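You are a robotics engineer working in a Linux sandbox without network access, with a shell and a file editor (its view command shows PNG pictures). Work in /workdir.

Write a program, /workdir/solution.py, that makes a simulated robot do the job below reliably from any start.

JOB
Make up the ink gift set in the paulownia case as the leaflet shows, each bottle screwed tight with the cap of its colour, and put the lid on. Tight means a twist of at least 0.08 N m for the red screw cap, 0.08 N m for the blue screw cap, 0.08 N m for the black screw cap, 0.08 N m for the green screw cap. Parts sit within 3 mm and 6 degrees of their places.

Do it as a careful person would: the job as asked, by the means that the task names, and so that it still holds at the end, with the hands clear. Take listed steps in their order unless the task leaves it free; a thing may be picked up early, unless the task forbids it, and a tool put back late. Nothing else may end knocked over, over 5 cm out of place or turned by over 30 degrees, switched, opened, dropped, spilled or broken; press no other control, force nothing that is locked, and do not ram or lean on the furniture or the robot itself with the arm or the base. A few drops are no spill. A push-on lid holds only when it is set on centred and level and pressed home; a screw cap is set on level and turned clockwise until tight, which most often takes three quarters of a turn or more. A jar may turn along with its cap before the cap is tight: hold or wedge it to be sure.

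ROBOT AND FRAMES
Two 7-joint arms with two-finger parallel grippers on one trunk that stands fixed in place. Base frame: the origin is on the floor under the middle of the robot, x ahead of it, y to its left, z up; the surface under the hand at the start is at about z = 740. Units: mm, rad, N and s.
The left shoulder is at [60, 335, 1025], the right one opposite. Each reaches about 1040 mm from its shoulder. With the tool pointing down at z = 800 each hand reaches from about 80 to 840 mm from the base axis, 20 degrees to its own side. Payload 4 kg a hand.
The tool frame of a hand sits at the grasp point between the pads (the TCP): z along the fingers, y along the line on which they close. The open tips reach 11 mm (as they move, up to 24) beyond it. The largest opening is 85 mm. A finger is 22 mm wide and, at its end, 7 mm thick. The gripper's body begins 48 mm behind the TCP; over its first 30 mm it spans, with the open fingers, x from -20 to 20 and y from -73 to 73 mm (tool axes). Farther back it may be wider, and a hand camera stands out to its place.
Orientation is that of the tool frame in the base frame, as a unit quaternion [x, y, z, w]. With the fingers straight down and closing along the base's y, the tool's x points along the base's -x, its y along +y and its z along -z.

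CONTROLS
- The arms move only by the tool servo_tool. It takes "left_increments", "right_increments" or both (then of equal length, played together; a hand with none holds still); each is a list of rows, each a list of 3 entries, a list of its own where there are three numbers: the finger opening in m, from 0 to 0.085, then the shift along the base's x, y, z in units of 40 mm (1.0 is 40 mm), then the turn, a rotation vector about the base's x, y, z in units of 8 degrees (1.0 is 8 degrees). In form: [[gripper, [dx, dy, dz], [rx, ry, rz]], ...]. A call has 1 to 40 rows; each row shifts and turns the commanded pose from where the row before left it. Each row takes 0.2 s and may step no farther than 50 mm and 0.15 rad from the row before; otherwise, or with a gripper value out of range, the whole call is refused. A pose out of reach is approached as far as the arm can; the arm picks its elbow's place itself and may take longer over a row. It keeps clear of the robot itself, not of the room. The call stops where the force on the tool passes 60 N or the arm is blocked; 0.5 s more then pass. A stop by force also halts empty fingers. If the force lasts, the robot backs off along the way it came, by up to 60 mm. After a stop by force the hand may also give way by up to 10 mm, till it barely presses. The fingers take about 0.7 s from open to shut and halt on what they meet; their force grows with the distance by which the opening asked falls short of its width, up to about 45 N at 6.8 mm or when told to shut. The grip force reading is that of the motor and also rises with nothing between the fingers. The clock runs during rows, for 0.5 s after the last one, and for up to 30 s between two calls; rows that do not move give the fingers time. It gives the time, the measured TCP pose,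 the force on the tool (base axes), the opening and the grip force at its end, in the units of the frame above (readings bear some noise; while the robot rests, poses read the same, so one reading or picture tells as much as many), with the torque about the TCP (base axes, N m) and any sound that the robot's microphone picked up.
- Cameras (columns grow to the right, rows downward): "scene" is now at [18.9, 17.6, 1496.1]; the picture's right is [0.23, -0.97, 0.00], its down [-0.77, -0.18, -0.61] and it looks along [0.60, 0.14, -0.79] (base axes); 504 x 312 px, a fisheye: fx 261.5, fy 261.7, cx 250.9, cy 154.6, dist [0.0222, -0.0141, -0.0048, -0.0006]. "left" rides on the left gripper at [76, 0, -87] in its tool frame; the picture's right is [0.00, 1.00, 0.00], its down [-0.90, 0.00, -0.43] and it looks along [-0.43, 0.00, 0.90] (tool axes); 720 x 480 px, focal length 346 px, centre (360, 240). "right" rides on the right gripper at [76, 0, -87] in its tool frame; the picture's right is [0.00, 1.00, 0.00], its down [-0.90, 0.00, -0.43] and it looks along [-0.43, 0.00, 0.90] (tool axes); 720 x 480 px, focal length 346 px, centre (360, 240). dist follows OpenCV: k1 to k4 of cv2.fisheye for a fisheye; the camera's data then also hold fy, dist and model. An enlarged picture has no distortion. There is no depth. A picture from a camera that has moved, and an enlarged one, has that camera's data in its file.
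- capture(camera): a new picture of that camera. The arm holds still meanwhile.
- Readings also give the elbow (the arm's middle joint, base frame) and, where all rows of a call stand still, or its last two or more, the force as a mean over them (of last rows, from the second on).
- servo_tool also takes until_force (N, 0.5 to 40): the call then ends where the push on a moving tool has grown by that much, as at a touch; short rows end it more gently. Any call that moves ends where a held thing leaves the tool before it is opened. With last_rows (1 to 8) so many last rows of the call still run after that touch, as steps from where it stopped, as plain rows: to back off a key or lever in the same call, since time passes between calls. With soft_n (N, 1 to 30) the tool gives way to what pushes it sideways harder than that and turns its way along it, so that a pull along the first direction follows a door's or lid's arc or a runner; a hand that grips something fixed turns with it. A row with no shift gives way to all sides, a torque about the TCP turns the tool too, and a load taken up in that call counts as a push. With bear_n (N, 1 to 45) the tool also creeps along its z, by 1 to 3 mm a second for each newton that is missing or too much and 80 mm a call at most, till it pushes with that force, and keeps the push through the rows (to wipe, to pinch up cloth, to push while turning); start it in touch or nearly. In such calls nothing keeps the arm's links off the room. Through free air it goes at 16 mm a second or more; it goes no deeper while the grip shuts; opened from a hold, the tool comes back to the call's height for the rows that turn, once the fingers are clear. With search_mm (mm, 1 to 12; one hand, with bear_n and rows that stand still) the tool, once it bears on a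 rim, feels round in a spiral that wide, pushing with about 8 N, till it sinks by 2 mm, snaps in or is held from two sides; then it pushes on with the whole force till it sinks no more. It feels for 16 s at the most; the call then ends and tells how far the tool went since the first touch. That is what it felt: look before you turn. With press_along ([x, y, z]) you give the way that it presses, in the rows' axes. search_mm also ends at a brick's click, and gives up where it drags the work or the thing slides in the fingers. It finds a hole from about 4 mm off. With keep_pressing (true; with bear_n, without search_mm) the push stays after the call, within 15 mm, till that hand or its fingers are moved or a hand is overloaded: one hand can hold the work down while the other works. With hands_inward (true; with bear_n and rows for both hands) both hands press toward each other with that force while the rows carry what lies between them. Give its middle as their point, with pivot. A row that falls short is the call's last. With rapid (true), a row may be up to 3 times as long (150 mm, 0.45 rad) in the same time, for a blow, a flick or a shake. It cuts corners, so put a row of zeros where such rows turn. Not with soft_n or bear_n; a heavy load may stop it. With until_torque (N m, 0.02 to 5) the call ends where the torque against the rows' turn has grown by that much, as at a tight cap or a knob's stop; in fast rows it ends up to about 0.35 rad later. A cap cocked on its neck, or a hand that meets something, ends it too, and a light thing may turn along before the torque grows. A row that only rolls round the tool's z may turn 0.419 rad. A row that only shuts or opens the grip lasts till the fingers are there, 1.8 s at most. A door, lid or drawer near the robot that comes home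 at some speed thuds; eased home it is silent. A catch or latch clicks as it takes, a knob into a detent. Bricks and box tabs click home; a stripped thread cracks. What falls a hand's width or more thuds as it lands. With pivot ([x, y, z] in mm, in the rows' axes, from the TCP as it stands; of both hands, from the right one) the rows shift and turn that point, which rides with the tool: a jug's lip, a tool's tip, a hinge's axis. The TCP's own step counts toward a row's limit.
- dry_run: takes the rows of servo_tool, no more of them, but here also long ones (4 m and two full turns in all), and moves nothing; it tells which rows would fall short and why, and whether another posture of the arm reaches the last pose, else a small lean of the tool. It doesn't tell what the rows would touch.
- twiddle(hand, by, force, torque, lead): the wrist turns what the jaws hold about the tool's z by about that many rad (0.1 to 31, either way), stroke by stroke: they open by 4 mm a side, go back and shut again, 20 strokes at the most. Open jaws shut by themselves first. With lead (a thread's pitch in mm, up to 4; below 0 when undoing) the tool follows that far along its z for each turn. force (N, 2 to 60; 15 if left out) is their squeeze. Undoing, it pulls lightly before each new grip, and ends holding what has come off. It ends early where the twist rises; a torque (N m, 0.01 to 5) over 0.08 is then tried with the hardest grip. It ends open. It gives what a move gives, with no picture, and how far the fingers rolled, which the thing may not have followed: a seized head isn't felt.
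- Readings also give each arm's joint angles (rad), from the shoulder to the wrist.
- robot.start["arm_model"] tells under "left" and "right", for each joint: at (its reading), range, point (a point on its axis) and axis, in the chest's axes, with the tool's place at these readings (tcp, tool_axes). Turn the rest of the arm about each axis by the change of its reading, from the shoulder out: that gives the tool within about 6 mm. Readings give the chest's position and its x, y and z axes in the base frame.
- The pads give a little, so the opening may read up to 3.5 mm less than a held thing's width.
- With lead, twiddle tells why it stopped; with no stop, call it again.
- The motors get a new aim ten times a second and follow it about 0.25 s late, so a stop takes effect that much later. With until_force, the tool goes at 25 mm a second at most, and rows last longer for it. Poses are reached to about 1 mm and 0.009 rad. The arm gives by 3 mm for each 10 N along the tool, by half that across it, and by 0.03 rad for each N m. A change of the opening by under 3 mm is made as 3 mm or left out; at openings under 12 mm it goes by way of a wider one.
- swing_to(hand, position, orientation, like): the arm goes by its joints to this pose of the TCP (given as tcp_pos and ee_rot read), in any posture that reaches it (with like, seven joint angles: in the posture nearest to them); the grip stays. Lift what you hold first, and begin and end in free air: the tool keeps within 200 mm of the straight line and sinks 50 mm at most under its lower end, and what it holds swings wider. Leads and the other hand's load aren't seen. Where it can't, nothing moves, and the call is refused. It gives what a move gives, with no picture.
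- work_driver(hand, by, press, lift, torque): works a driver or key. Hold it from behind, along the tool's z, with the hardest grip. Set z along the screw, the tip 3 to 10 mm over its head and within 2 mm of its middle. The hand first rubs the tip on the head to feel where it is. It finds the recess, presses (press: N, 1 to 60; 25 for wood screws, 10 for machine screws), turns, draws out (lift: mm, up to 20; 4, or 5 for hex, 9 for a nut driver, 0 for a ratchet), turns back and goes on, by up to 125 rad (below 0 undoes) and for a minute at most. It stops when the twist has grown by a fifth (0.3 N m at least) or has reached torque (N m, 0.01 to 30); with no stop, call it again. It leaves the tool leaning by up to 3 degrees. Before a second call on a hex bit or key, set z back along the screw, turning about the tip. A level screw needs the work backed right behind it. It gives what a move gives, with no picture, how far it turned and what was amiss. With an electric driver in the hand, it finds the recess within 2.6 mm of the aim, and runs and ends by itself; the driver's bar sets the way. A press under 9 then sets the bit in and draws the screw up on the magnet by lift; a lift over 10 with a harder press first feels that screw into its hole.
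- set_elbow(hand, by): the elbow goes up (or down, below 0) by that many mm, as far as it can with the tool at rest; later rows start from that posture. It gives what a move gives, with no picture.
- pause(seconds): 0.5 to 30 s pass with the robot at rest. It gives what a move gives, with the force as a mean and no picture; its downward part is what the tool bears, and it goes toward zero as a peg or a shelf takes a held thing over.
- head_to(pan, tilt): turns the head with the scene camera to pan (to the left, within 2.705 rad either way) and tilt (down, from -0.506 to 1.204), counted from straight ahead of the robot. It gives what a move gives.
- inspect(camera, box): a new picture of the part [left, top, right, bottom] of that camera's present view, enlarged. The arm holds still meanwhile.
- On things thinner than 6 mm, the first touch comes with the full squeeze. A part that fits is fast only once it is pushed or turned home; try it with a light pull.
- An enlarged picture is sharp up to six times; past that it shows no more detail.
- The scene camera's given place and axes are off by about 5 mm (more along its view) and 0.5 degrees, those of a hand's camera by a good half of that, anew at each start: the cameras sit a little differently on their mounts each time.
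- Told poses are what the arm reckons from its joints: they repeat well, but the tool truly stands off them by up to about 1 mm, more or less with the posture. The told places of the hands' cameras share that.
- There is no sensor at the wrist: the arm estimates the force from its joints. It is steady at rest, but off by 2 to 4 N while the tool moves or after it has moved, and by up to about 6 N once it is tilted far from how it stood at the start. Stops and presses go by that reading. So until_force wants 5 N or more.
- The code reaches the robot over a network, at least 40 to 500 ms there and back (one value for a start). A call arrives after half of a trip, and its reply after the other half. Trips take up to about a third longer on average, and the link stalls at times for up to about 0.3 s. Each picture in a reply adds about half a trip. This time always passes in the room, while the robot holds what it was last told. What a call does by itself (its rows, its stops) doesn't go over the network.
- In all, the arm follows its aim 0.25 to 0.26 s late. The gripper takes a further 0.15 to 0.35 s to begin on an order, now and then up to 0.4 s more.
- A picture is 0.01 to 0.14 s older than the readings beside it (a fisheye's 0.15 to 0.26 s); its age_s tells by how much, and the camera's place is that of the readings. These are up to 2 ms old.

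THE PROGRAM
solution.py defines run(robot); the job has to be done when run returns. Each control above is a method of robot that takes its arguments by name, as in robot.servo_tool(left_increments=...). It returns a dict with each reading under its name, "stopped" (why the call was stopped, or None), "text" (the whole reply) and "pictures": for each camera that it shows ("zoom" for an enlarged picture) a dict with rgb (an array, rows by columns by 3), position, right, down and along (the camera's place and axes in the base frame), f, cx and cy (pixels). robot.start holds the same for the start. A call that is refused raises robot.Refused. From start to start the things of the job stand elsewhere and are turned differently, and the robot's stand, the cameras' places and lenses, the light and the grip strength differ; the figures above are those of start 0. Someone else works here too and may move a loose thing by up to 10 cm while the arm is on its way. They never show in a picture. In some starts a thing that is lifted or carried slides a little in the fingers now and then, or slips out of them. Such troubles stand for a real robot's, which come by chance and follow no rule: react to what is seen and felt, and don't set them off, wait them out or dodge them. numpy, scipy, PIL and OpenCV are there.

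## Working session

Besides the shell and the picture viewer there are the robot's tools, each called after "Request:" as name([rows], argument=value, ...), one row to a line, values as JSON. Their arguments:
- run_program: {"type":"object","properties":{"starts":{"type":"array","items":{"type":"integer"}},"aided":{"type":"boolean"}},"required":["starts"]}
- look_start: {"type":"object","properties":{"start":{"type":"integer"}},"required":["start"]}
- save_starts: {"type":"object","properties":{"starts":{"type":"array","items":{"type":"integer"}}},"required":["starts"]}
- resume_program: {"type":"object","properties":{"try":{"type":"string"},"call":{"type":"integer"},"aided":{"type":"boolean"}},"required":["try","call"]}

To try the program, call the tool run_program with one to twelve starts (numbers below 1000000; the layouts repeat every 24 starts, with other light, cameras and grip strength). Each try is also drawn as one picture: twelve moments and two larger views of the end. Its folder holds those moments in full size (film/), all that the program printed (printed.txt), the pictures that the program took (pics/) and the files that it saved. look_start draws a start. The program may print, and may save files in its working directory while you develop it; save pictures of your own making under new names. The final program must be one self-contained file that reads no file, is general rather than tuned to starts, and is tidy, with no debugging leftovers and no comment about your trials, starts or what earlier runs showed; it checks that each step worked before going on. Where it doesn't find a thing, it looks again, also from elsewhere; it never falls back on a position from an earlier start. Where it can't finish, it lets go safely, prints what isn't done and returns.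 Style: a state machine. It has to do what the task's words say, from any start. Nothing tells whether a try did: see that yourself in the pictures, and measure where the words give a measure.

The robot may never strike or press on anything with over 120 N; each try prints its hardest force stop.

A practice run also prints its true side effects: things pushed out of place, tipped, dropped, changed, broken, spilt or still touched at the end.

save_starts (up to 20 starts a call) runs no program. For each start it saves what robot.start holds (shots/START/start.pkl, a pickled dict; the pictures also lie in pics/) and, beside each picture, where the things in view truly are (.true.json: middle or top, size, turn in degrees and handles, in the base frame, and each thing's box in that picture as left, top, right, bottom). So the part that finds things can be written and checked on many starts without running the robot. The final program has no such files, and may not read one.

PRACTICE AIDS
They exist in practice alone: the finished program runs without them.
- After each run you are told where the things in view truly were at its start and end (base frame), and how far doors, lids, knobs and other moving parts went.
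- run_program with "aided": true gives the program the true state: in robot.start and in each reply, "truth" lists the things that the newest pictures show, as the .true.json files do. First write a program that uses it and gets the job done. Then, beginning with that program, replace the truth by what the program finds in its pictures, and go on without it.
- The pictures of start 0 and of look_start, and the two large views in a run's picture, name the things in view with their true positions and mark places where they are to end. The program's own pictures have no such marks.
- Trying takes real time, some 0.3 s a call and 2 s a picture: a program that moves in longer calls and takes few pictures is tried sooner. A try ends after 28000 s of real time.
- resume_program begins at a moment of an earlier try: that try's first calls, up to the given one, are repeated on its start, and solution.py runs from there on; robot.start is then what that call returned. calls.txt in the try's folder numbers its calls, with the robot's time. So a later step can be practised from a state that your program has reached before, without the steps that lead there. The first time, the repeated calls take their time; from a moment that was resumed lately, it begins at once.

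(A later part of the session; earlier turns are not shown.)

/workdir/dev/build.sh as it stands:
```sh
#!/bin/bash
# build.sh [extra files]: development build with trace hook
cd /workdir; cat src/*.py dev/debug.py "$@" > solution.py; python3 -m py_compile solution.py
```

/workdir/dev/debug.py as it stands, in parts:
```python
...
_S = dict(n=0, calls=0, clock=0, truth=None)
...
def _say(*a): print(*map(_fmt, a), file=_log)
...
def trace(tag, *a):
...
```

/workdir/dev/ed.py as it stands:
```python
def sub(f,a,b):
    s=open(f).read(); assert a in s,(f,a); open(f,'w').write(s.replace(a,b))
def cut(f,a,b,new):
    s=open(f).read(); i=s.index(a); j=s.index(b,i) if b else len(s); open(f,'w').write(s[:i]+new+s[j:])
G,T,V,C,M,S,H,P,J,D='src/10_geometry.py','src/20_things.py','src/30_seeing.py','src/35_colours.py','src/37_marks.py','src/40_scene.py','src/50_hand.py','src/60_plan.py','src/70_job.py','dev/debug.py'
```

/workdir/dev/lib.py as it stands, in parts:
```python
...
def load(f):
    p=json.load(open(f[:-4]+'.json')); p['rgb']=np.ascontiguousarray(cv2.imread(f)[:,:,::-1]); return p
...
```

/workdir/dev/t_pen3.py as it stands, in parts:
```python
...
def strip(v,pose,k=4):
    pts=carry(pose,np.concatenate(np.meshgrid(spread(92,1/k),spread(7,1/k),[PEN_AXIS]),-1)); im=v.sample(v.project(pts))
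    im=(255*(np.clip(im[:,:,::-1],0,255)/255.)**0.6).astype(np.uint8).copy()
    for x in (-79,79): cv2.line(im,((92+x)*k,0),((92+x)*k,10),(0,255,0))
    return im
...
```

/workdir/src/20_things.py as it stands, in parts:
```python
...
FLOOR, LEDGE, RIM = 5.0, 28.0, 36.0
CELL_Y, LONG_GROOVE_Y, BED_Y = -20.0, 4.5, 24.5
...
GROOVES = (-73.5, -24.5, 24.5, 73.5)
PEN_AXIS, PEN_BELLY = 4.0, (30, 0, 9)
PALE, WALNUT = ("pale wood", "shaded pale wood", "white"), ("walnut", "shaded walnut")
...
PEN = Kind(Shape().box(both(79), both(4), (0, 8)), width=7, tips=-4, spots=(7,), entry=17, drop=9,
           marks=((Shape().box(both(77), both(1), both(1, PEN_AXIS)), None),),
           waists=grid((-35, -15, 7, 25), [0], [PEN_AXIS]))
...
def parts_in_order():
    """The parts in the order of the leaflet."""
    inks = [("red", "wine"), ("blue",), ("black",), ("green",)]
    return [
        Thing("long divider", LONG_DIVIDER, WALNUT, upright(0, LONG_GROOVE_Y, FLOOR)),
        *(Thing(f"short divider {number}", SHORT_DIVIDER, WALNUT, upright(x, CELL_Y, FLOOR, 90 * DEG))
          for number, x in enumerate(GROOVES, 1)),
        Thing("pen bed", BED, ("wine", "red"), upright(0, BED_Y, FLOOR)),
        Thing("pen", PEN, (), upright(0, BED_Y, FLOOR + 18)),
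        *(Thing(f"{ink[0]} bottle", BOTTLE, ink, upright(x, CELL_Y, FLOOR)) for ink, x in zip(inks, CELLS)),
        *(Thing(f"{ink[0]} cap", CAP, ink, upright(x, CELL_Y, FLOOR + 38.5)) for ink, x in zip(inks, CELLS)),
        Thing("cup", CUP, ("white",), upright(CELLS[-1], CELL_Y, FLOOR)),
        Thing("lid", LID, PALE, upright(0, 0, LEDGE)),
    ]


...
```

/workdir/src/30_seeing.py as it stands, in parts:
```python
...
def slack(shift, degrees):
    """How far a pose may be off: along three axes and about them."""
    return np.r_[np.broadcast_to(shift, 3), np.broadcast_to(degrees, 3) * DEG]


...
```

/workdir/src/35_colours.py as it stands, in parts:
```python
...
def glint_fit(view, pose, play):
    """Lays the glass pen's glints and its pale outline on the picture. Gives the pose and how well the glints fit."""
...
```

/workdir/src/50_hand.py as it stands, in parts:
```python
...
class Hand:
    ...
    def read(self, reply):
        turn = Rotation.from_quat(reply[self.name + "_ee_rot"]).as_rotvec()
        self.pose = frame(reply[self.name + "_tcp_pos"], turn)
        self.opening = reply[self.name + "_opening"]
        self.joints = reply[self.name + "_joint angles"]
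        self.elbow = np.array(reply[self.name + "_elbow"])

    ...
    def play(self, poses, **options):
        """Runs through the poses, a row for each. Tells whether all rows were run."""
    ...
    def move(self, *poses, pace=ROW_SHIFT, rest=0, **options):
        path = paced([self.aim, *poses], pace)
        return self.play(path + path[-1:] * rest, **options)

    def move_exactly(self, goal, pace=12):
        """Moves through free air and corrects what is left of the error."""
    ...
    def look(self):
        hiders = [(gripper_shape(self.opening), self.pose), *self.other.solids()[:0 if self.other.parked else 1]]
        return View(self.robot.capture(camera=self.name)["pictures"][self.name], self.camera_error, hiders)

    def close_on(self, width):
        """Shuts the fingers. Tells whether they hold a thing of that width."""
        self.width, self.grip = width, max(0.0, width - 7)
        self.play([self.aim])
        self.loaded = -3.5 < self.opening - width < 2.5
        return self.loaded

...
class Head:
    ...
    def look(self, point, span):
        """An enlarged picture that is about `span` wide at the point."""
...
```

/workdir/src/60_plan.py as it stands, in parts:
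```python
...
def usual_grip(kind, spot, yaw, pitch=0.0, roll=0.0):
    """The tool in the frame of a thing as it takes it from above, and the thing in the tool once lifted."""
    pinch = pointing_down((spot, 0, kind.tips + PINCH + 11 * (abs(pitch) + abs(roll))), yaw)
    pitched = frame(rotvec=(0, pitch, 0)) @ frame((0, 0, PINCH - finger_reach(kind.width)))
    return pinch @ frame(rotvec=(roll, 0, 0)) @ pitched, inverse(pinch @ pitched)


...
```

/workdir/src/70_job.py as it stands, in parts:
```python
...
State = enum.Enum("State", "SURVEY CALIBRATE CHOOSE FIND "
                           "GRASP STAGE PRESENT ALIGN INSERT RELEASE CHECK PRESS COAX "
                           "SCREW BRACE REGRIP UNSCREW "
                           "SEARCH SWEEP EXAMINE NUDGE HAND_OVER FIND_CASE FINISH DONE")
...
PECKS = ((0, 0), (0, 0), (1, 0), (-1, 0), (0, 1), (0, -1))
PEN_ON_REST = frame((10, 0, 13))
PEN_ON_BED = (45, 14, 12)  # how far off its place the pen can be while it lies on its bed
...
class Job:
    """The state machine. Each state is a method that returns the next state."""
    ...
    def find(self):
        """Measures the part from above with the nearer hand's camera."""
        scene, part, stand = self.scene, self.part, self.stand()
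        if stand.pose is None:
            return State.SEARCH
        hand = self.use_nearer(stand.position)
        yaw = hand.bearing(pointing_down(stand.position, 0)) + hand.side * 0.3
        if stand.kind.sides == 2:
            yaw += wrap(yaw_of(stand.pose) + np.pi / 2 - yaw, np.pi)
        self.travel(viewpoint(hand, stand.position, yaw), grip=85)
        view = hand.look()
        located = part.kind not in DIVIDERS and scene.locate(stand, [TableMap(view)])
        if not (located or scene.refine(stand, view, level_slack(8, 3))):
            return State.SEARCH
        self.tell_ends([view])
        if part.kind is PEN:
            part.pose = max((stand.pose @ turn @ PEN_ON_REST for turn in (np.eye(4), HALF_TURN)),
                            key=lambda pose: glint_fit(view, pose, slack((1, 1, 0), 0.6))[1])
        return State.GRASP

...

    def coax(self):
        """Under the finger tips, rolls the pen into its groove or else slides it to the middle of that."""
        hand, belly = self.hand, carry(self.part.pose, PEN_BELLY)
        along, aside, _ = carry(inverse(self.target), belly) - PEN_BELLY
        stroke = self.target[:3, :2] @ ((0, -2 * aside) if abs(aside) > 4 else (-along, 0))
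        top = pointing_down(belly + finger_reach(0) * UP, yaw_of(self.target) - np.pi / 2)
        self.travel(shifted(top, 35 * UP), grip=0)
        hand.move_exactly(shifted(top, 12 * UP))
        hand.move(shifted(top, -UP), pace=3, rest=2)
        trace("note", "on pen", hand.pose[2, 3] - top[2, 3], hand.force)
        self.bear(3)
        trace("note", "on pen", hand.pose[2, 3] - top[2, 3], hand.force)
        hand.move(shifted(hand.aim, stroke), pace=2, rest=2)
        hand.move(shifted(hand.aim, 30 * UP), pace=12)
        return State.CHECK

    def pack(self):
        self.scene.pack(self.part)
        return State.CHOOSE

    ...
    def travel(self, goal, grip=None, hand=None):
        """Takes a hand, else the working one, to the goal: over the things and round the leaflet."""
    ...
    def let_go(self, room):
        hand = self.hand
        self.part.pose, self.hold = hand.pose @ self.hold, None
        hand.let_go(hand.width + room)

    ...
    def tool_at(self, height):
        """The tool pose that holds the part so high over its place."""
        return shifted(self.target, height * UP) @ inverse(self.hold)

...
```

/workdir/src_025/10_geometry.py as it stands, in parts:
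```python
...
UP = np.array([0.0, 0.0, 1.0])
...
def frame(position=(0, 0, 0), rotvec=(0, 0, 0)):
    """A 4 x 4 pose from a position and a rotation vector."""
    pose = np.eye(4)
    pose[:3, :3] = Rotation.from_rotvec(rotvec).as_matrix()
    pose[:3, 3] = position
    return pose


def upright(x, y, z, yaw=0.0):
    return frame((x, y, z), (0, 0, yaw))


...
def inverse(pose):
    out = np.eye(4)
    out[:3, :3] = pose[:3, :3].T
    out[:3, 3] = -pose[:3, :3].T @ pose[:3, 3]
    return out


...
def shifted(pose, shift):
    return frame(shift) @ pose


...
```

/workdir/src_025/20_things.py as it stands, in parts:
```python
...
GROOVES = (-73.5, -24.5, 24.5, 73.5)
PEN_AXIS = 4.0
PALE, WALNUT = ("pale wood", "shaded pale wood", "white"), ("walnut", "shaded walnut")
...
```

```bash
cd /workdir && python3 - <<'E'
exec(open('dev/ed.py').read())
cut(J,'    def coax(self):','    def pack(self):','''    def pinch(self):
        """Gathers the pen into its groove and takes it up at the bed's finger gap, to lay it anew.

        Between the wall and the long divider, the fingers only get deep enough once they are nearly shut.
        """
        hand, along = self.hand, (inverse(self.target) @ self.part.pose)[0, 3]
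        tool = self.target @ usual_grip(PEN, *PEN.spots, 0)[0]
        self.travel(shifted(tool, 40 * UP), grip=20)
        hand.move_exactly(shifted(tool, 24 * UP))
        for grip, height in ((20, 11), (10, 5)):
            hand.grip = grip
            hand.play([hand.aim])
            hand.move(shifted(tool, height * UP), pace=3, rest=2)
            trace("note", "on pen", inverse(tool) @ hand.pose, hand.force, hand.opening)
        if not hand.close_on(PEN.width):
            trace("note", "on pen: NOT TAKEN", hand.opening)
            hand.let_go(15)
            return State.CHECK
        trace("note", "on pen", inverse(tool) @ hand.pose, hand.force, hand.opening)
        self.hold = inverse(hand.pose) @ self.target @ frame((along, 0, 0))
        hand.move(shifted(hand.aim, 15 * UP), pace=5)
        return State.INSERT

''')
sub(J,'COAX','PINCH')
E
cat > dev/x_cfg.py <<'E'
CHANCE = lambda name: 0
WANT = lambda name: name in ('long divider', 'short divider 1', 'short divider 2', 'pen bed', 'pen')
SEED = 5
_insert0, _pack0, _checkpen0 = Job.insert, Job.pack, Job.check_pen
def _insert(job):
    if job.part.kind is not PEN or not _S.get('spoil'): return _insert0(job)
    _S['spoil'] = 0; rng = _S['rng']; job.visits.clear()
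    off = (rng.choice([-1, 1]) * rng.uniform(3, 16), rng.choice([0, 0, 0, 8, 10, -8]), 0); _say('   PEN OFF', np.array(off))
    job.hand.move(shifted(job.tool_at(22), job.target[:3, :3] @ off), pace=4, rest=2)
    return State.RELEASE
def _pack(job):
    if job.part.kind is not PEN or _S.get('round', 0) >= 4: return _pack0(job)
    _say('   PEN ACCEPTED'); _S['round'] = _S.get('round', 0) + 1; _S['spoil'] = 1; job.visits.clear()
    return State.PINCH
def _checkpen(job, view):
    state = _checkpen0(job, view); job.hand.look()
    t = {k: np.array(x['centre']) for x in _S['truth'] or [] for k in ('glass pen', 'bed') if k in x['name']}
    if len(t) == 2: _say('   PEN TRUE along, aside, up', (t['glass pen'] - t['bed'] - (0, 0, 10))[[1, 0, 2]] * (-1, 1, 1.0), 'bed', t['bed'] * 1.0)
    return state
Job.insert, Job.pack, Job.check_pen = _insert, _pack, _checkpen
E
dev/build.sh dev/x_drop.py dev/x_cfg.py; python3 -c "
import json,glob
print([t['name'] for t in (lambda d: d if isinstance(d,list) else d['things'])(json.load(open(glob.glob('shots/0/pics/*scene*.true.json')[0])))])"
```

```text
['long divider', 'short divider', 'short divider', 'short divider', 'square red ink bottle', 'square blue ink bottle', 'square black ink bottle', 'square green ink bottle', 'porcelain rinse cup', 'flocked pen bed', 'gift glass pen', 'paulownia case lid', 'red screw cap', 'blue screw cap', 'black screw cap', 'green screw cap']
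```

Request:
run_program(starts=[24,25,26,27,28,29,30,31], aided=true)

```text
start 24: the program ran to its end; ended at 879 s after 535 calls; force stops 0; side effects: none; picture: runs/028_start24/film.png
truly, at the start (base frame, mm): long divider middle [711.0, 288.0, 763.0], turned -97.0 degrees; short divider middle [677.0, 383.0, 763.0], turned -7.0 degrees; short divider middle [670.0, 323.0, 763.0], turned -7.0 degrees; short divider middle [664.0, 264.0, 763.0], turned -7.0 degrees; short divider middle [657.0, 204.0, 763.0], turned -7.0 degrees; square red ink bottle middle [543.0, 312.0, 765.0], turned -92.0 degrees; square blue ink bottle middle [396.0, -108.0, 765.0], turned 178.0 degrees; square black ink bottle middle [660.0, 82.0, 765.0], turned 67.0 degrees; square green ink bottle middle [418.0, 340.0, 765.0], turned -108.0 degrees; porcelain rinse cup middle [408.0, -222.0, 764.0], turned 169.0 degrees; flocked pen bed middle [558.0, -406.0, 752.0], turned -138.0 degrees; gift glass pen middle [701.0, -34.0, 757.0], turned -127.0 degrees; paulownia case lid middle [835.0, -385.0, 766.0], turned 68.0 degrees; red screw cap middle [369.0, -385.0, 748.0], turned -126.0 degrees; blue screw cap middle [439.0, 87.0, 748.0], turned -161.0 degrees; black screw cap middle [678.0, -159.0, 748.0], turned 72.0 degrees
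truly, at the end (base frame, mm): long divider middle [578.0, -51.0, 760.0], turned -90.0 degrees; short divider middle [553.0, 22.0, 760.0], turned 0.0 degrees; short divider middle [553.0, -27.0, 760.0], turned 0.0 degrees; square red ink bottle middle [543.0, 312.0, 765.0], turned -92.0 degrees; square blue ink bottle middle [396.0, -108.0, 765.0], turned 178.0 degrees; square black ink bottle middle [660.0, 82.0, 765.0], turned 67.0 degrees; square green ink bottle middle [418.0, 340.0, 765.0], turned -108.0 degrees; porcelain rinse cup middle [408.0, -222.0, 764.0], turned 169.0 degrees; flocked pen bed middle [599.0, -52.0, 757.0], turned -90.0 degrees; gift glass pen middle [599.0, -52.0, 767.0], turned 179.0 degrees; paulownia case lid middle [835.0, -385.0, 766.0], turned 68.0 degrees; red screw cap middle [369.0, -385.0, 748.0], turned -126.0 degrees; blue screw cap middle [439.0, 87.0, 748.0], turned -161.0 degrees; black screw cap middle [678.0, -159.0, 748.0], turned 72.0 degrees; green screw cap middle [726.0, -198.0, 748.0], turned -172.0 degrees
Not done: short divider 3, short divider 4, red bottle, blue bottle, black bottle, green bottle, red cap, blue cap, black cap, green cap, cup, lid

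start 25: the program ran to its end; ended at 1163 s after 618 calls; force stops 0; side effects: none; picture: runs/028_start25/film.png
truly, at the start (base frame, mm): long divider middle [728.0, 176.0, 763.0], turned -92.0 degrees; short divider middle [687.0, 268.0, 763.0], turned -2.0 degrees; short divider middle [685.0, 208.0, 763.0], turned -2.0 degrees; short divider middle [683.0, 148.0, 763.0], turned -2.0 degrees; short divider middle [681.0, 88.0, 763.0], turned -2.0 degrees; square red ink bottle middle [509.0, 182.0, 765.0], turned 111.0 degrees; square blue ink bottle middle [573.0, 325.0, 765.0], turned 19.0 degrees; square black ink bottle middle [433.0, 422.0, 765.0], turned -115.0 degrees; square green ink bottle middle [692.0, 401.0, 765.0], turned 130.0 degrees; porcelain rinse cup middle [369.0, -119.0, 764.0], turned -15.0 degrees; flocked pen bed middle [581.0, -364.0, 752.0], turned -88.0 degrees; gift glass pen middle [680.0, -150.0, 757.0], turned -79.0 degrees; paulownia case lid middle [728.0, -389.0, 766.0], turned -70.0 degrees; red screw cap middle [428.0, -61.0, 748.0], turned -61.0 degrees; blue screw cap middle [465.0, -275.0, 748.0], turned -73.0 degrees; black screw cap middle [474.0, -418.0, 748.0], turned 140.0 degrees
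truly, at the end (base frame, mm): long divider middle [529.0, -41.0, 760.0], turned -91.0 degrees; short divider middle [506.0, 33.0, 760.0], turned -1.0 degrees; short divider middle [505.0, -16.0, 760.0], turned -1.0 degrees; short divider middle [683.0, 147.0, 763.0], turned -2.0 degrees; short divider middle [681.0, 87.0, 763.0], turned -2.0 degrees; square red ink bottle middle [509.0, 182.0, 765.0], turned 111.0 degrees; square blue ink bottle middle [573.0, 325.0, 765.0], turned 19.0 degrees; square black ink bottle middle [433.0, 422.0, 765.0], turned -115.0 degrees; square green ink bottle middle [692.0, 401.0, 765.0], turned 130.0 degrees; porcelain rinse cup middle [369.0, -119.0, 764.0], turned -15.0 degrees; flocked pen bed middle [549.0, -41.0, 757.0], turned -92.0 degrees; gift glass pen middle [551.0, -46.0, 767.0], turned -93.0 degrees; paulownia case lid middle [728.0, -389.0, 766.0], turned -70.0 degrees; red screw cap middle [428.0, -61.0, 748.0], turned -61.0 degrees; blue screw cap middle [465.0, -275.0, 748.0], turned -73.0 degrees; black screw cap middle [474.0, -418.0, 748.0], turned 140.0 degrees
Giving up: CHECK keeps failing.
Not done: short divider 3, short divider 4, pen, red bottle, blue bottle, black bottle, green bottle, red cap, blue cap, black cap, green cap, cup, lid

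start 26: the program ran to its end; ended at 661 s after 413 calls; force stops 0; side effects: none; picture: runs/028_start26/film.png
truly, at the start (base frame, mm): long divider middle [683.0, 353.0, 763.0], turned -82.0 degrees; short divider middle [627.0, 436.0, 763.0], turned 8.0 degrees; short divider middle [635.0, 376.0, 763.0], turned 8.0 degrees; short divider middle [644.0, 317.0, 763.0], turned 8.0 degrees; short divider middle [652.0, 257.0, 763.0], turned 8.0 degrees; square red ink bottle middle [420.0, -70.0, 765.0], turned 100.0 degrees; square blue ink bottle middle [422.0, 357.0, 765.0], turned 86.0 degrees; square black ink bottle middle [513.0, 544.0, 765.0], turned -130.0 degrees; square green ink bottle middle [525.0, 421.0, 765.0], turned -3.0 degrees; porcelain rinse cup middle [748.0, -45.0, 764.0], turned 109.0 degrees; flocked pen bed middle [432.0, -192.0, 752.0], turned 165.0 degrees; gift glass pen middle [696.0, 86.0, 757.0], turned -96.0 degrees; paulownia case lid middle [770.0, -347.0, 766.0], turned -16.0 degrees; red screw cap middle [381.0, -363.0, 748.0], turned -21.0 degrees; blue screw cap middle [599.0, -121.0, 748.0], turned -126.0 degrees; black screw cap middle [423.0, -273.0, 748.0], turned 47.0 degrees
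truly, at the end (base frame, mm): long divider middle [551.0, 48.0, 760.0], turned -90.0 degrees; short divider middle [527.0, 121.0, 760.0], turned 0.0 degrees; short divider middle [526.0, 72.0, 760.0], turned 0.0 degrees; short divider middle [652.0, 257.0, 763.0], turned 8.0 degrees; square red ink bottle middle [420.0, -70.0, 765.0], turned 100.0 degrees; square blue ink bottle middle [422.0, 357.0, 765.0], turned 86.0 degrees; square black ink bottle middle [513.0, 544.0, 765.0], turned -130.0 degrees; square green ink bottle middle [525.0, 421.0, 765.0], turned -3.0 degrees; porcelain rinse cup middle [748.0, -45.0, 764.0], turned 109.0 degrees; flocked pen bed middle [570.0, 47.0, 757.0], turned -90.0 degrees; gift glass pen middle [570.0, 49.0, 767.0], turned -91.0 degrees; paulownia case lid middle [770.0, -347.0, 766.0], turned -16.0 degrees; red screw cap middle [381.0, -363.0, 748.0], turned -21.0 degrees; blue screw cap middle [599.0, -121.0, 748.0], turned -126.0 degrees; black screw cap middle [423.0, -273.0, 748.0], turned 47.0 degrees; green screw cap middle [480.0, -288.0, 748.0], turned 49.0 degrees
Not done: short divider 3, short divider 4, red bottle, blue bottle, black bottle, green bottle, red cap, blue cap, black cap, green cap, cup, lid

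start 27: the program ran to its end; ended at 804 s after 463 calls; force stops 0; side effects: none; picture: runs/028_start27/film.png
truly, at the start (base frame, mm): long divider middle [801.0, 239.0, 763.0], turned -96.0 degrees; short divider middle [766.0, 333.0, 763.0], turned -6.0 degrees; short divider middle [754.0, 214.0, 763.0], turned -6.0 degrees; short divider middle [748.0, 154.0, 763.0], turned -6.0 degrees; square red ink bottle middle [403.0, 37.0, 765.0], turned 176.0 degrees; square blue ink bottle middle [555.0, 184.0, 765.0], turned 93.0 degrees; square black ink bottle middle [467.0, 437.0, 765.0], turned 165.0 degrees; square green ink bottle middle [663.0, 166.0, 765.0], turned 16.0 degrees; porcelain rinse cup middle [607.0, -339.0, 764.0], turned -6.0 degrees; flocked pen bed middle [546.0, -518.0, 752.0], turned 156.0 degrees; gift glass pen middle [723.0, 10.0, 757.0], turned -95.0 degrees; paulownia case lid middle [762.0, -345.0, 766.0], turned 95.0 degrees; red screw cap middle [461.0, 11.0, 748.0], turned -52.0 degrees; blue screw cap middle [482.0, -115.0, 748.0], turned -21.0 degrees; black screw cap middle [479.0, -284.0, 748.0], turned -118.0 degrees; green screw cap middle [557.0, -415.0, 748.0], turned 86.0 degrees
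truly, at the end (base frame, mm): long divider middle [614.0, -54.0, 760.0], turned -86.0 degrees; short divider middle [585.0, 17.0, 760.0], turned 4.0 degrees; short divider middle [588.0, -32.0, 760.0], turned 4.0 degrees; short divider middle [754.0, 213.0, 763.0], turned -6.0 degrees; short divider middle [749.0, 153.0, 763.0], turned -6.0 degrees; square red ink bottle middle [403.0, 37.0, 765.0], turned 176.0 degrees; square blue ink bottle middle [555.0, 184.0, 765.0], turned 93.0 degrees; square black ink bottle middle [467.0, 437.0, 765.0], turned 165.0 degrees; square green ink bottle middle [663.0, 166.0, 765.0], turned 16.0 degrees; porcelain rinse cup middle [607.0, -339.0, 764.0], turned -6.0 degrees; flocked pen bed middle [635.0, -54.0, 757.0], turned -86.0 degrees; gift glass pen middle [635.0, -37.0, 769.0], turned 1.0 degrees; paulownia case lid middle [762.0, -345.0, 766.0], turned 95.0 degrees; red screw cap middle [461.0, 11.0, 748.0], turned -52.0 degrees; blue screw cap middle [482.0, -115.0, 748.0], turned -21.0 degrees; black screw cap middle [479.0, -284.0, 748.0], turned -118.0 degrees
Giving up: CHECK keeps failing.
Not done: short divider 3, short divider 4, pen, red bottle, blue bottle, black bottle, green bottle, red cap, blue cap, black cap, green cap, cup, lid

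start 28: the program ran to its end; ended at 1044 s after 559 calls; force stops 0; side effects: none; picture: runs/028_start28/film.png
truly, at the start (base frame, mm): long divider middle [737.0, 286.0, 763.0], turned -77.0 degrees; short divider middle [674.0, 364.0, 763.0], turned 13.0 degrees; short divider middle [687.0, 305.0, 763.0], turned 13.0 degrees; short divider middle [700.0, 247.0, 763.0], turned 13.0 degrees; short divider middle [714.0, 188.0, 763.0], turned 13.0 degrees; square red ink bottle middle [413.0, -111.0, 765.0], turned 156.0 degrees; square blue ink bottle middle [301.0, 266.0, 765.0], turned 81.0 degrees; square black ink bottle middle [497.0, 355.0, 765.0], turned 74.0 degrees; square green ink bottle middle [539.0, 505.0, 765.0], turned 30.0 degrees; porcelain rinse cup middle [535.0, -367.0, 764.0], turned 108.0 degrees; flocked pen bed middle [634.0, -455.0, 752.0], turned -3.0 degrees; gift glass pen middle [642.0, -36.0, 757.0], turned -86.0 degrees; paulownia case lid middle [728.0, -346.0, 766.0], turned -2.0 degrees; red screw cap middle [497.0, -286.0, 748.0], turned -9.0 degrees; blue screw cap middle [723.0, -17.0, 748.0], turned 25.0 degrees; black screw cap middle [434.0, -494.0, 748.0], turned 148.0 degrees
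truly, at the end (base frame, mm): long divider middle [578.0, -49.0, 760.0], turned -86.0 degrees; short divider middle [548.0, 23.0, 760.0], turned 4.0 degrees; short divider middle [551.0, -26.0, 760.0], turned 4.0 degrees; square red ink bottle middle [413.0, -111.0, 765.0], turned 156.0 degrees; square blue ink bottle middle [301.0, 266.0, 765.0], turned 81.0 degrees; square black ink bottle middle [497.0, 355.0, 765.0], turned 74.0 degrees; square green ink bottle middle [539.0, 505.0, 765.0], turned 30.0 degrees; porcelain rinse cup middle [535.0, -367.0, 764.0], turned 108.0 degrees; flocked pen bed middle [598.0, -48.0, 757.0], turned -86.0 degrees; gift glass pen middle [601.0, -45.0, 767.0], turned 92.0 degrees; paulownia case lid middle [728.0, -346.0, 766.0], turned -2.0 degrees; red screw cap middle [497.0, -286.0, 748.0], turned -9.0 degrees; blue screw cap middle [723.0, -17.0, 748.0], turned 25.0 degrees; black screw cap middle [434.0, -494.0, 748.0], turned 148.0 degrees; green screw cap middle [381.0, -216.0, 748.0], turned -62.0 degrees
Not done: short divider 3, short divider 4, red bottle, blue bottle, black bottle, green bottle, red cap, blue cap, black cap, green cap, cup, lid

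start 29: the program ran to its end; ended at 513 s after 323 calls; force stops 0; side effects: none; picture: runs/028_start29/film.png
truly, at the start (base frame, mm): long divider middle [714.0, 395.0, 763.0], turned -95.0 degrees; short divider middle [678.0, 489.0, 763.0], turned -5.0 degrees; short divider middle [672.0, 429.0, 763.0], turned -5.0 degrees; short divider middle [667.0, 369.0, 763.0], turned -5.0 degrees; short divider middle [662.0, 309.0, 763.0], turned -5.0 degrees; square red ink bottle middle [439.0, 92.0, 765.0], turned 157.0 degrees; square blue ink bottle middle [759.0, 73.0, 765.0], turned -60.0 degrees; square black ink bottle middle [564.0, 325.0, 765.0], turned -66.0 degrees; square green ink bottle middle [526.0, 411.0, 765.0], turned -169.0 degrees; porcelain rinse cup middle [304.0, 18.0, 764.0], turned -47.0 degrees; flocked pen bed middle [442.0, -216.0, 752.0], turned -151.0 degrees; gift glass pen middle [682.0, 69.0, 757.0], turned -88.0 degrees; paulownia case lid middle [778.0, -240.0, 766.0], turned -15.0 degrees; red screw cap middle [440.0, -371.0, 748.0], turned 154.0 degrees; blue screw cap middle [690.0, -66.0, 748.0], turned -81.0 degrees; black screw cap middle [559.0, -83.0, 748.0], turned 85.0 degrees
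truly, at the end (base frame, mm): long divider middle [556.0, 97.0, 760.0], turned -89.0 degrees; short divider middle [530.0, 171.0, 760.0], turned 0.0 degrees; short divider middle [531.0, 122.0, 760.0], turned 1.0 degrees; short divider middle [662.0, 307.0, 763.0], turned -5.0 degrees; square red ink bottle middle [439.0, 92.0, 765.0], turned 157.0 degrees; square blue ink bottle middle [759.0, 73.0, 765.0], turned -60.0 degrees; square black ink bottle middle [564.0, 325.0, 765.0], turned -66.0 degrees; square green ink bottle middle [526.0, 411.0, 765.0], turned -169.0 degrees; porcelain rinse cup middle [304.0, 18.0, 764.0], turned -47.0 degrees; flocked pen bed middle [576.0, 97.0, 757.0], turned -89.0 degrees; gift glass pen middle [579.0, 97.0, 767.0], turned -91.0 degrees; paulownia case lid middle [778.0, -240.0, 766.0], turned -15.0 degrees; red screw cap middle [440.0, -371.0, 748.0], turned 154.0 degrees; blue screw cap middle [690.0, -66.0, 748.0], turned -81.0 degrees; black screw cap middle [559.0, -83.0, 748.0], turned 85.0 degrees; green screw cap middle [437.0, -37.0, 748.0], turned -144.0 degrees
Not done: short divider 3, short divider 4, red bottle, blue bottle, black bottle, green bottle, red cap, blue cap, black cap, green cap, cup, lid

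start 30: the program ran to its end; ended at 531 s after 331 calls; force stops 0; side effects: none; picture: runs/028_start30/film.png
truly, at the start (base frame, mm): long divider middle [760.0, 425.0, 763.0], turned -89.0 degrees; short divider middle [715.0, 515.0, 763.0], turned 1.0 degrees; short divider middle [716.0, 455.0, 763.0], turned 1.0 degrees; short divider middle [717.0, 395.0, 763.0], turned 1.0 degrees; short divider middle [717.0, 335.0, 763.0], turned 1.0 degrees; square red ink bottle middle [415.0, 398.0, 765.0], turned 134.0 degrees; square blue ink bottle middle [599.0, 307.0, 765.0], turned -180.0 degrees; square black ink bottle middle [408.0, 305.0, 765.0], turned -163.0 degrees; square green ink bottle middle [523.0, 320.0, 765.0], turned 48.0 degrees; porcelain rinse cup middle [677.0, -75.0, 764.0], turned -179.0 degrees; flocked pen bed middle [598.0, -233.0, 752.0], turned 115.0 degrees; gift glass pen middle [672.0, 40.0, 757.0], turned -102.0 degrees; paulownia case lid middle [793.0, -306.0, 766.0], turned -117.0 degrees; red screw cap middle [487.0, -80.0, 748.0], turned -2.0 degrees; blue screw cap middle [741.0, -44.0, 748.0], turned 77.0 degrees; black screw cap middle [381.0, 25.0, 748.0], turned 64.0 degrees
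truly, at the end (base frame, mm): long divider middle [569.0, 103.0, 760.0], turned -99.0 degrees; short divider middle [557.0, 179.0, 760.0], turned -10.0 degrees; short divider middle [549.0, 131.0, 760.0], turned -9.0 degrees; short divider middle [717.0, 335.0, 763.0], turned 1.0 degrees; square red ink bottle middle [415.0, 398.0, 765.0], turned 134.0 degrees; square blue ink bottle middle [599.0, 307.0, 765.0], turned -180.0 degrees; square black ink bottle middle [408.0, 305.0, 765.0], turned -163.0 degrees; square green ink bottle middle [523.0, 320.0, 765.0], turned 48.0 degrees; porcelain rinse cup middle [677.0, -75.0, 764.0], turned -179.0 degrees; flocked pen bed middle [590.0, 100.0, 757.0], turned -99.0 degrees; gift glass pen middle [591.0, 98.0, 767.0], turned -102.0 degrees; paulownia case lid middle [793.0, -306.0, 766.0], turned -117.0 degrees; red screw cap middle [487.0, -80.0, 748.0], turned -2.0 degrees; blue screw cap middle [741.0, -44.0, 748.0], turned 77.0 degrees; black screw cap middle [381.0, 25.0, 748.0], turned 64.0 degrees; green screw cap middle [423.0, 120.0, 748.0], turned 2.0 degrees
Not done: short divider 3, short divider 4, red bottle, blue bottle, black bottle, green bottle, red cap, blue cap, black cap, green cap, cup, lid

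start 31: the program ran to its end; ended at 757 s after 456 calls; force stops 0; side effects: none; picture: runs/028_start31/film.png
truly, at the start (base frame, mm): long divider middle [714.0, 371.0, 763.0], turned -94.0 degrees; short divider middle [677.0, 465.0, 763.0], turned -4.0 degrees; short divider middle [672.0, 405.0, 763.0], turned -4.0 degrees; short divider middle [667.0, 345.0, 763.0], turned -4.0 degrees; short divider middle [663.0, 285.0, 763.0], turned -4.0 degrees; square red ink bottle middle [570.0, 281.0, 765.0], turned 180.0 degrees; square blue ink bottle middle [477.0, 372.0, 765.0], turned -67.0 degrees; square black ink bottle middle [793.0, 325.0, 765.0], turned 16.0 degrees; square green ink bottle middle [519.0, 486.0, 765.0], turned 31.0 degrees; porcelain rinse cup middle [579.0, -139.0, 764.0], turned 86.0 degrees; flocked pen bed middle [467.0, -437.0, 752.0], turned -71.0 degrees; gift glass pen middle [672.0, 61.0, 757.0], turned -89.0 degrees; paulownia case lid middle [675.0, -316.0, 766.0], turned -96.0 degrees; red screw cap middle [657.0, -86.0, 748.0], turned -61.0 degrees; blue screw cap middle [741.0, 141.0, 748.0], turned -19.0 degrees; black screw cap middle [774.0, -256.0, 748.0], turned 112.0 degrees
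truly, at the end (base frame, mm): long divider middle [549.0, 40.0, 760.0], turned -88.0 degrees; short divider middle [521.0, 112.0, 760.0], turned 2.0 degrees; short divider middle [523.0, 63.0, 760.0], turned 2.0 degrees; square red ink bottle middle [570.0, 281.0, 765.0], turned 180.0 degrees; square blue ink bottle middle [477.0, 372.0, 765.0], turned -67.0 degrees; square black ink bottle middle [793.0, 325.0, 765.0], turned 16.0 degrees; square green ink bottle middle [519.0, 486.0, 765.0], turned 31.0 degrees; porcelain rinse cup middle [579.0, -139.0, 764.0], turned 86.0 degrees; flocked pen bed middle [569.0, 40.0, 757.0], turned -88.0 degrees; gift glass pen middle [570.0, 35.0, 767.0], turned -4.0 degrees; paulownia case lid middle [675.0, -316.0, 766.0], turned -96.0 degrees; red screw cap middle [657.0, -86.0, 748.0], turned -61.0 degrees; blue screw cap middle [741.0, 141.0, 748.0], turned -19.0 degrees; green screw cap middle [342.0, -22.0, 748.0], turned -55.0 degrees
Giving up: PINCH keeps failing.
Not done: short divider 3, short divider 4, pen, red bottle, blue bottle, black bottle, green bottle, red cap, blue cap, black cap, green cap, cup, lid
```

```bash
cd /workdir && cat > dev/pens.py <<'E'
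import sys,re,glob
for d in sorted(glob.glob(f'runs/{sys.argv[1]}*')):
    out=[d[-7:]]
    for l in open(d+'/log.txt'):
        l=l.strip()
        nums=lambda: [float(x) for x in re.findall(r'-?\d+\.?\d*', l)]
        if l.startswith('PEN OFF'): out.append('\n  OFF %.0f,%.0f'%tuple(nums()[:2]))
        elif l.startswith('pen ['): n=nums(); out.append('M(%.1f %.1f %.1f)'%(n[0],n[1],n[5]))
        elif l.startswith('PEN TRUE'): out.append('T(%.0f %.0f %.0f)'%tuple(nums()[:3]))
        elif l.startswith('on pen: NOT'): out.append('x%.1f'%nums()[0])
        elif l.startswith('on pen'): n=nums(); out.append('%.0f/%.0fN/%.0f'%(n[2]+19,n[8],n[9]))
        elif 'ACCEPTED' in l: out.append('OK')
        elif 'SLIP' in l: out.append('SLIP')
        elif l.startswith('== EXAMINE pen call'): out.append('EX')
    print(' '.join(out)[:int(sys.argv[2]) if len(sys.argv)>2 else 1500])
E
python3 dev/pens.py 028 1300
```

```text
start24 M(0.0 -0.5 0.6) OK T(-1 0 0) 4/4N/20 9/4N/10 x0.0 M(0.0 2.0 -1.2) OK T(-1 1 0) 4/8N/20 9/7N/10 x0.0 M(1.1 1.9 -2.9) OK T(-1 2 0) 4/6N/20 8/6N/10 x0.0 M(0.6 1.5 -3.5) T(-1 1 0) 4/5N/20 9/4N/10 x0.0 M(1.1 0.9 -3.5) T(-1 1 0) 4/5N/20 9/6N/10 x0.0 M(0.6 3.0 -2.3) OK T(-1 2 0) 4/4N/20 4/13N/10 x0.0 M(-0.5 -0.5 -3.5) T(-1 0 0) 8/-1N/20 12/2N/10 13/1N/6 
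  OFF -8,-8 M(-10.1 -10.4 -0.6) T(-8 -8 6) 2/8N/20 2/16N/10 x0.0 M(-11.0 -0.8 1.8) T(-9 -1 2) 4/4N/20 9/6N/10 x0.0 M(-11.0 0.7 1.8) T(-10 1 2) 4/5N/20 9/6N/9 x0.0 M(-11.0 2.1 -0.6) T(-10 3 2) 4/5N/20 9/5N/10 x0.0 M(-10.9 2.8 -1.8) T(-9 3 2) 8/-1N/20 9/6N/10 x0.0 M(-10.4 2.3 -1.8) T(-10 2 2) 8/-4N/20 14/-2N/9 14/-2N/8 M(1.0 0.5 -2.3) T(-0 0 0)
start25 M(0.5 -0.5 -0.6) OK T(1 -1 0) 7/6N/20 7/14N/10 x0.0 M(1.1 2.5 -2.3) OK T(2 2 0) 4/8N/20 12/4N/8 13/4N/6 
  OFF 8,0 M(6.5 -0.1 -0.6) T(7 0 0) 7/4N/20 8/13N/9 x0.0 M(7.1 2.7 -2.3) T(7 3 0) 7/5N/20 8/14N/9 x0.0 M(6.1 2.8 -2.3) T(6 2 0) 7/3N/20 7/13N/10 x0.0 M(5.6 2.8 -2.3) T(6 2 0) 7/3N/20 8/12N/10 x0.0 M(4.6 1.8 -2.3) T(5 2 0) 7/3N/20 7/12N/10 x0.0 M(5.1 2.3 -2.3) T(5 2 0) 7/4N/20 7/14N/8 x0.0 M(4.6 2.8 -2.3) T(4 2 0) 5/6N/20 12/4N/8 13/4N/6 M(-1.0 -0.5 -1.2) OK T(-1 0 0) 5/7N/20 11/5N/10 12/5N/7 
  OFF 6,0 M(6.0 -0.6 -1.2) T(6 1 0) 7/4N/20 7/12N/9 x0.0 M(6.6 2.7 -2.3) T(6 3 0) 7/5N/20 7/13N/10 x0.0 M(5.6 1.3 -2.3) T(5 2 0) 7/2N/20 8/12N/10 x0.0 M(5.1 2.8 -2.3) T(5 2 0) 7/6N/20 7/13N/9 x0.0 M(5.6 2.3 -2.3) T(4 3 0) 7/3N/20 7/12N/10 x0.0 M(5.0 0.7 -3.5) T(5 0 0) 7/5N/20 8/12N/10 x0.0 M(4.5 0.7 -3.5) T(4 0 0) 8/1N/20 8/9N/9 x0.0 M(4.5 0.7 -3.5) T(4 1 0) 7/4N/20 7/13N/10 x0.0 M(5.1 2.3 -2.3) T(4 2 0) 7/4N/20 7/14N/10 x0.0 M(5.1 2.3 -2.3) T(4 3 0) 7/4N/20 8/12N/10 x0.0
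start26 M(-1.0 -0.5 -0.6) OK T(-2 0 0) 4/6N/21 5/15N/10 x0.0 M(-0.5 0.5 -0.6) OK T(-1 0 0) 8/0N/20 12/3N/9 13/2N/7 
  OFF 11,0 M(10.0 -1.2 -1.2) T(9 0 1) 8/-1N/20 12/2N/9 13/1N/6 M(-1.0 -1.0 -1.2) OK T(-2 -1 0) 8/0N/20 12/4N/10 13/4N/7 
  OFF -12,8 M(-12.5 4.6 -0.6) T(-12 7 6) 3/8N/20 3/17N/10 4/15N/9 M(2.6 3.4 -2.3) T(2 7 6) 8/1N/20 12/4N/10 12/3N/6 M(-1.5 -1.0 -1.2) OK T(-2 1 0) 8/2N/20 12/5N/10 12/4N/7 
  OFF 5,-8 M(5.0 -1.4 1.2) T(4 -1 0) 8/2N/20 12/3N/9 13/3N/7 M(-1.5 -0.5 -1.8) T(-2 0 0)
start27 M(-0.0 -1.0 -0.6) OK T(-1 -2 0) 8/-1N/20 12/2N/10 13/2N/7 
  OFF 6,0 M(6.5 -0.1 -1.2) T(5 1 0) 8/-1N/20 12/2N/10 13/2N/6 M(-1.0 0.0 -0.6) OK T(-2 0 0) 8/-2N/20 12/1N/10 13/1N/7 
  OFF -14,0 M(-16.0 -1.7 0.6) T(-16 0 2) 5/3N/20 8/6N/10 x0.0 M(-17.5 1.3 0.6) T(-16 1 2) 8/-0N/20 11/4N/10 x9.9 M(-17.5 -2.2 0.6) T(-16 -1 2) 8/-0N/20 11/4N/10 x10.3 M(-18.0 -0.5 0.0) T(-17 -1 2) 8/-1N/20 11/2N/10 x10.3 M(-17.5 0.7 -2.3) T(-17 0 2) 8/-2N/20 11/2N/10 x9.9 M(-18.5 0.9 -2.9) T(-17 0 2) 8/-2N/20 11/3N/10 x10.3 M(-18.5 0.4 -2.9) T(-17 0 2) 8/-2N/20 11/3N/10 x10.3 M(-18.5 0.9 -2.9) T(-17 0 2) 8/-3N/20 11/3N/10 x10.3 M(-17.5 1.5 -1.8) T(-17 1 2) 8/-0N/20 11/4N/10 x10.3 M(-18.5 -0.1 -1.2) T(-17 -1 2) 8/-1N/20 11/3N/10 x10.3
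start28 M(-0.5 -1.0 -1.2) OK T(-0 -1 0) 4/5N/20 11/4N/10 13/4N/6 
  OFF 4,-8 M(4.3 -10.1 -1.2) T(5 -8 6) 2/10N/20 12/3N/9 13/3N/6 M(-1.0 1.5 -0.6) OK T(-0 1 0) 8/2N/20 12/3N/9 12/2N/6 
  OFF 15,0 M(15.0 -1.5 -1.8) T(15 0 1) 8/1N/20 8/10N/10 x0.0 M(14.0 -0.4 -3.5) T(14 0 1) 3/7N/21 8/10N/9 x0.0 M(11.0 0.3 -3.5) T(10 2 1) 8/1N/20 8/10N/10 x0.0 M(10.6 0.9 -3.5) T(10 1 1) 8/2N/20 8/9N/10 x0.0 M(10.1 0.9 -3.5) T(9 1 0) 8/1N/20 11/5N/10 13/4N/6 M(-1.0 0.0 -1.2) OK T(-2 1 0) 8/1N/20 11/5N/10 12/4N/7 
  OFF 8,0 M(8.0 0.3 -1.2) T(7 1 0) 8/1N/20 12/2N/9 13/3N/6 M(-2.5 -3.0 -0.6) T(-2 -1 0) 7/2N/20 8/10N/10 x0.0 M(-1.0 1.0 -1.2) OK T(-3 -1 0) 2/8N/20 12/6N/9 12/4N/7 
  OFF 16,8 M(18.1 3.6 -1.2) T(15 8 6) 8/2N/20 11/5N/10 13/3N/6 M(-4.0 0.0 -0.6) T(-4 0 2) 3/8N/20 3/14N/11 x0.0 M(-3.5 -1.0 -0.6) T(-3 1 2) 8/3N/20 8/11N/10 x0.0 M(0.1 3.0 -2.3) T(-3 3 0)
start29 M(0.0 0.0 0.6) OK T(-1 0 0) 6/4N/20 7/13N/10 x0.0 M(1.1 2.5 -2.3) OK T(-1 3 0) 7/5N/20 7/13N/10 x0.0 M(0.1 3.0 -2.3) OK T(-0 2 0) 7/6N/20 7/14N/9 x0.0 M(0.6 3.0 -2.3) OK T(-0 2 0) 4/9N/20 7/12N/10 x0.0 M(1.1 3.0 -2.3) T(-0 3 0)
start30 M(-0.0 -2.0 -0.6) OK T(1 -1 0) 4/9N/20 4/16N/10 x0.0 M(0.5 -2.5 -0.6) OK T(-0 -2 0) 4/8N/20 9/7N/10 x0.0 M(1.5 -0.6 -2.3) OK T(1 0 0) 4/9N/20 4/15N/11 x0.0 M(0.0 0.5 -2.3) OK T(1 1 0) 4/6N/20 9/9N/9 x0.0 M(1.1 2.5 -2.9) T(2 1 0)
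start31 M(0.5 1.0 0.0) OK T(1 1 0) 7/3N/20 7/12N/10 x0.0 M(2.1 3.4 -2.3) T(1 3 0) 7/3N/20 7/11N/10 x0.0 M(2.1 2.9 -2.3) OK T(2 2 0) 7/4N/19 7/11N/10 x0.0 M(2.6 2.4 -2.3) T(2 2 0) 7/4N/20 7/12N/10 x0.0 M(3.6 2.9 -2.3) T(3 2 0) 6/3N/20 7/11N/10 x0.0 M(4.0 0.8 -3.5) T(3 1 0) 7/2N/20 7/11N/10 x0.0 M(4.6 2.3 -2.3) T(3 2 0) 7/2N/20 7/11N/10 x0.0 M(5.1 2.8 -2.3) T(4 2 0) 7/4N/20 7/12N/9 x0.0 M(5.6 2.8 -2.3) T(4 3 0) 7/3N/20 7/12N/10 x0.0 M(5.6 1.2 -3.5) T(4 0 0) 7/3N/20 7/13N/9 x0.0 M(5.7 2.7 -2.9) T(4 3 0) 7/4N/20 7/12N/10 x0.0 M(6.5 0.6 -3.5) T(4 1 0) 7/4N/20 7/12N/10 x0.0 M(6.0 0.6 -3.5) T(5 1 0)
```

```bash
cd /workdir && python3 - <<'E'
exec(open('dev/ed.py').read())
cut(J,'    def pinch(self):','    def pack(self):','''    def pinch(self):
        """Gathers the pen into its groove and takes it up at the bed's finger gap, to lay it anew.

        Even when nearly shut, the fingers have to feel their way in between the wall and the long divider.
        """
        hand, along = self.hand, (inverse(self.target) @ self.part.pose)[0, 3]
        tool = self.target @ usual_grip(PEN, *PEN.spots, 0)[0]
        self.travel(shifted(tool, 40 * UP), grip=16)
        hand.move_exactly(shifted(tool, 24 * UP))
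        hand.move(shifted(tool, 12 * UP), pace=3, rest=1)
        hand.grip = 9
        for aside in (0, -1.2, 1.2, -2.4, 2.4):
            trial = tool @ frame((0, aside, 0))
            hand.move(shifted(trial, 14 * UP), pace=3, rest=3)
            hand.move(shifted(trial, 6 * UP), pace=2, rest=2)
            trace("note", "on pen", inverse(tool) @ hand.pose, hand.force, hand.opening)
            if hand.pose[2, 3] < tool[2, 3] + 9 and hand.close_on(PEN.width + 1.5):
                trace("note", "on pen", inverse(tool) @ hand.pose, hand.force, hand.opening)
                self.hold = inverse(hand.pose) @ self.target @ frame((along, 0, 0))
                hand.move(shifted(hand.aim, 15 * UP), pace=5)
                return State.INSERT
        hand.let_go(16)
        return State.CHECK

''')
sub(J,'PEN_ON_REST = frame((10, 0, 13))','PEN_ON_REST = frame((11, 0, 13))')
sub(J,'glint_fit(view, pose, slack((1, 1, 0), 0.6))','glint_fit(view, pose, slack((2, 1, 0), 0.6))')
sub(T,'upright(0, BED_Y, FLOOR + 18)','upright(1, BED_Y, FLOOR + 18)')
sub(T,'PEN_AXIS, PEN_BELLY = 4.0, (30, 0, 9)','PEN_AXIS = 4.0')
E
grep -n PEN_BELLY src/*; dev/build.sh dev/x_drop.py dev/x_cfg.py
```

```text
(no output)
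```

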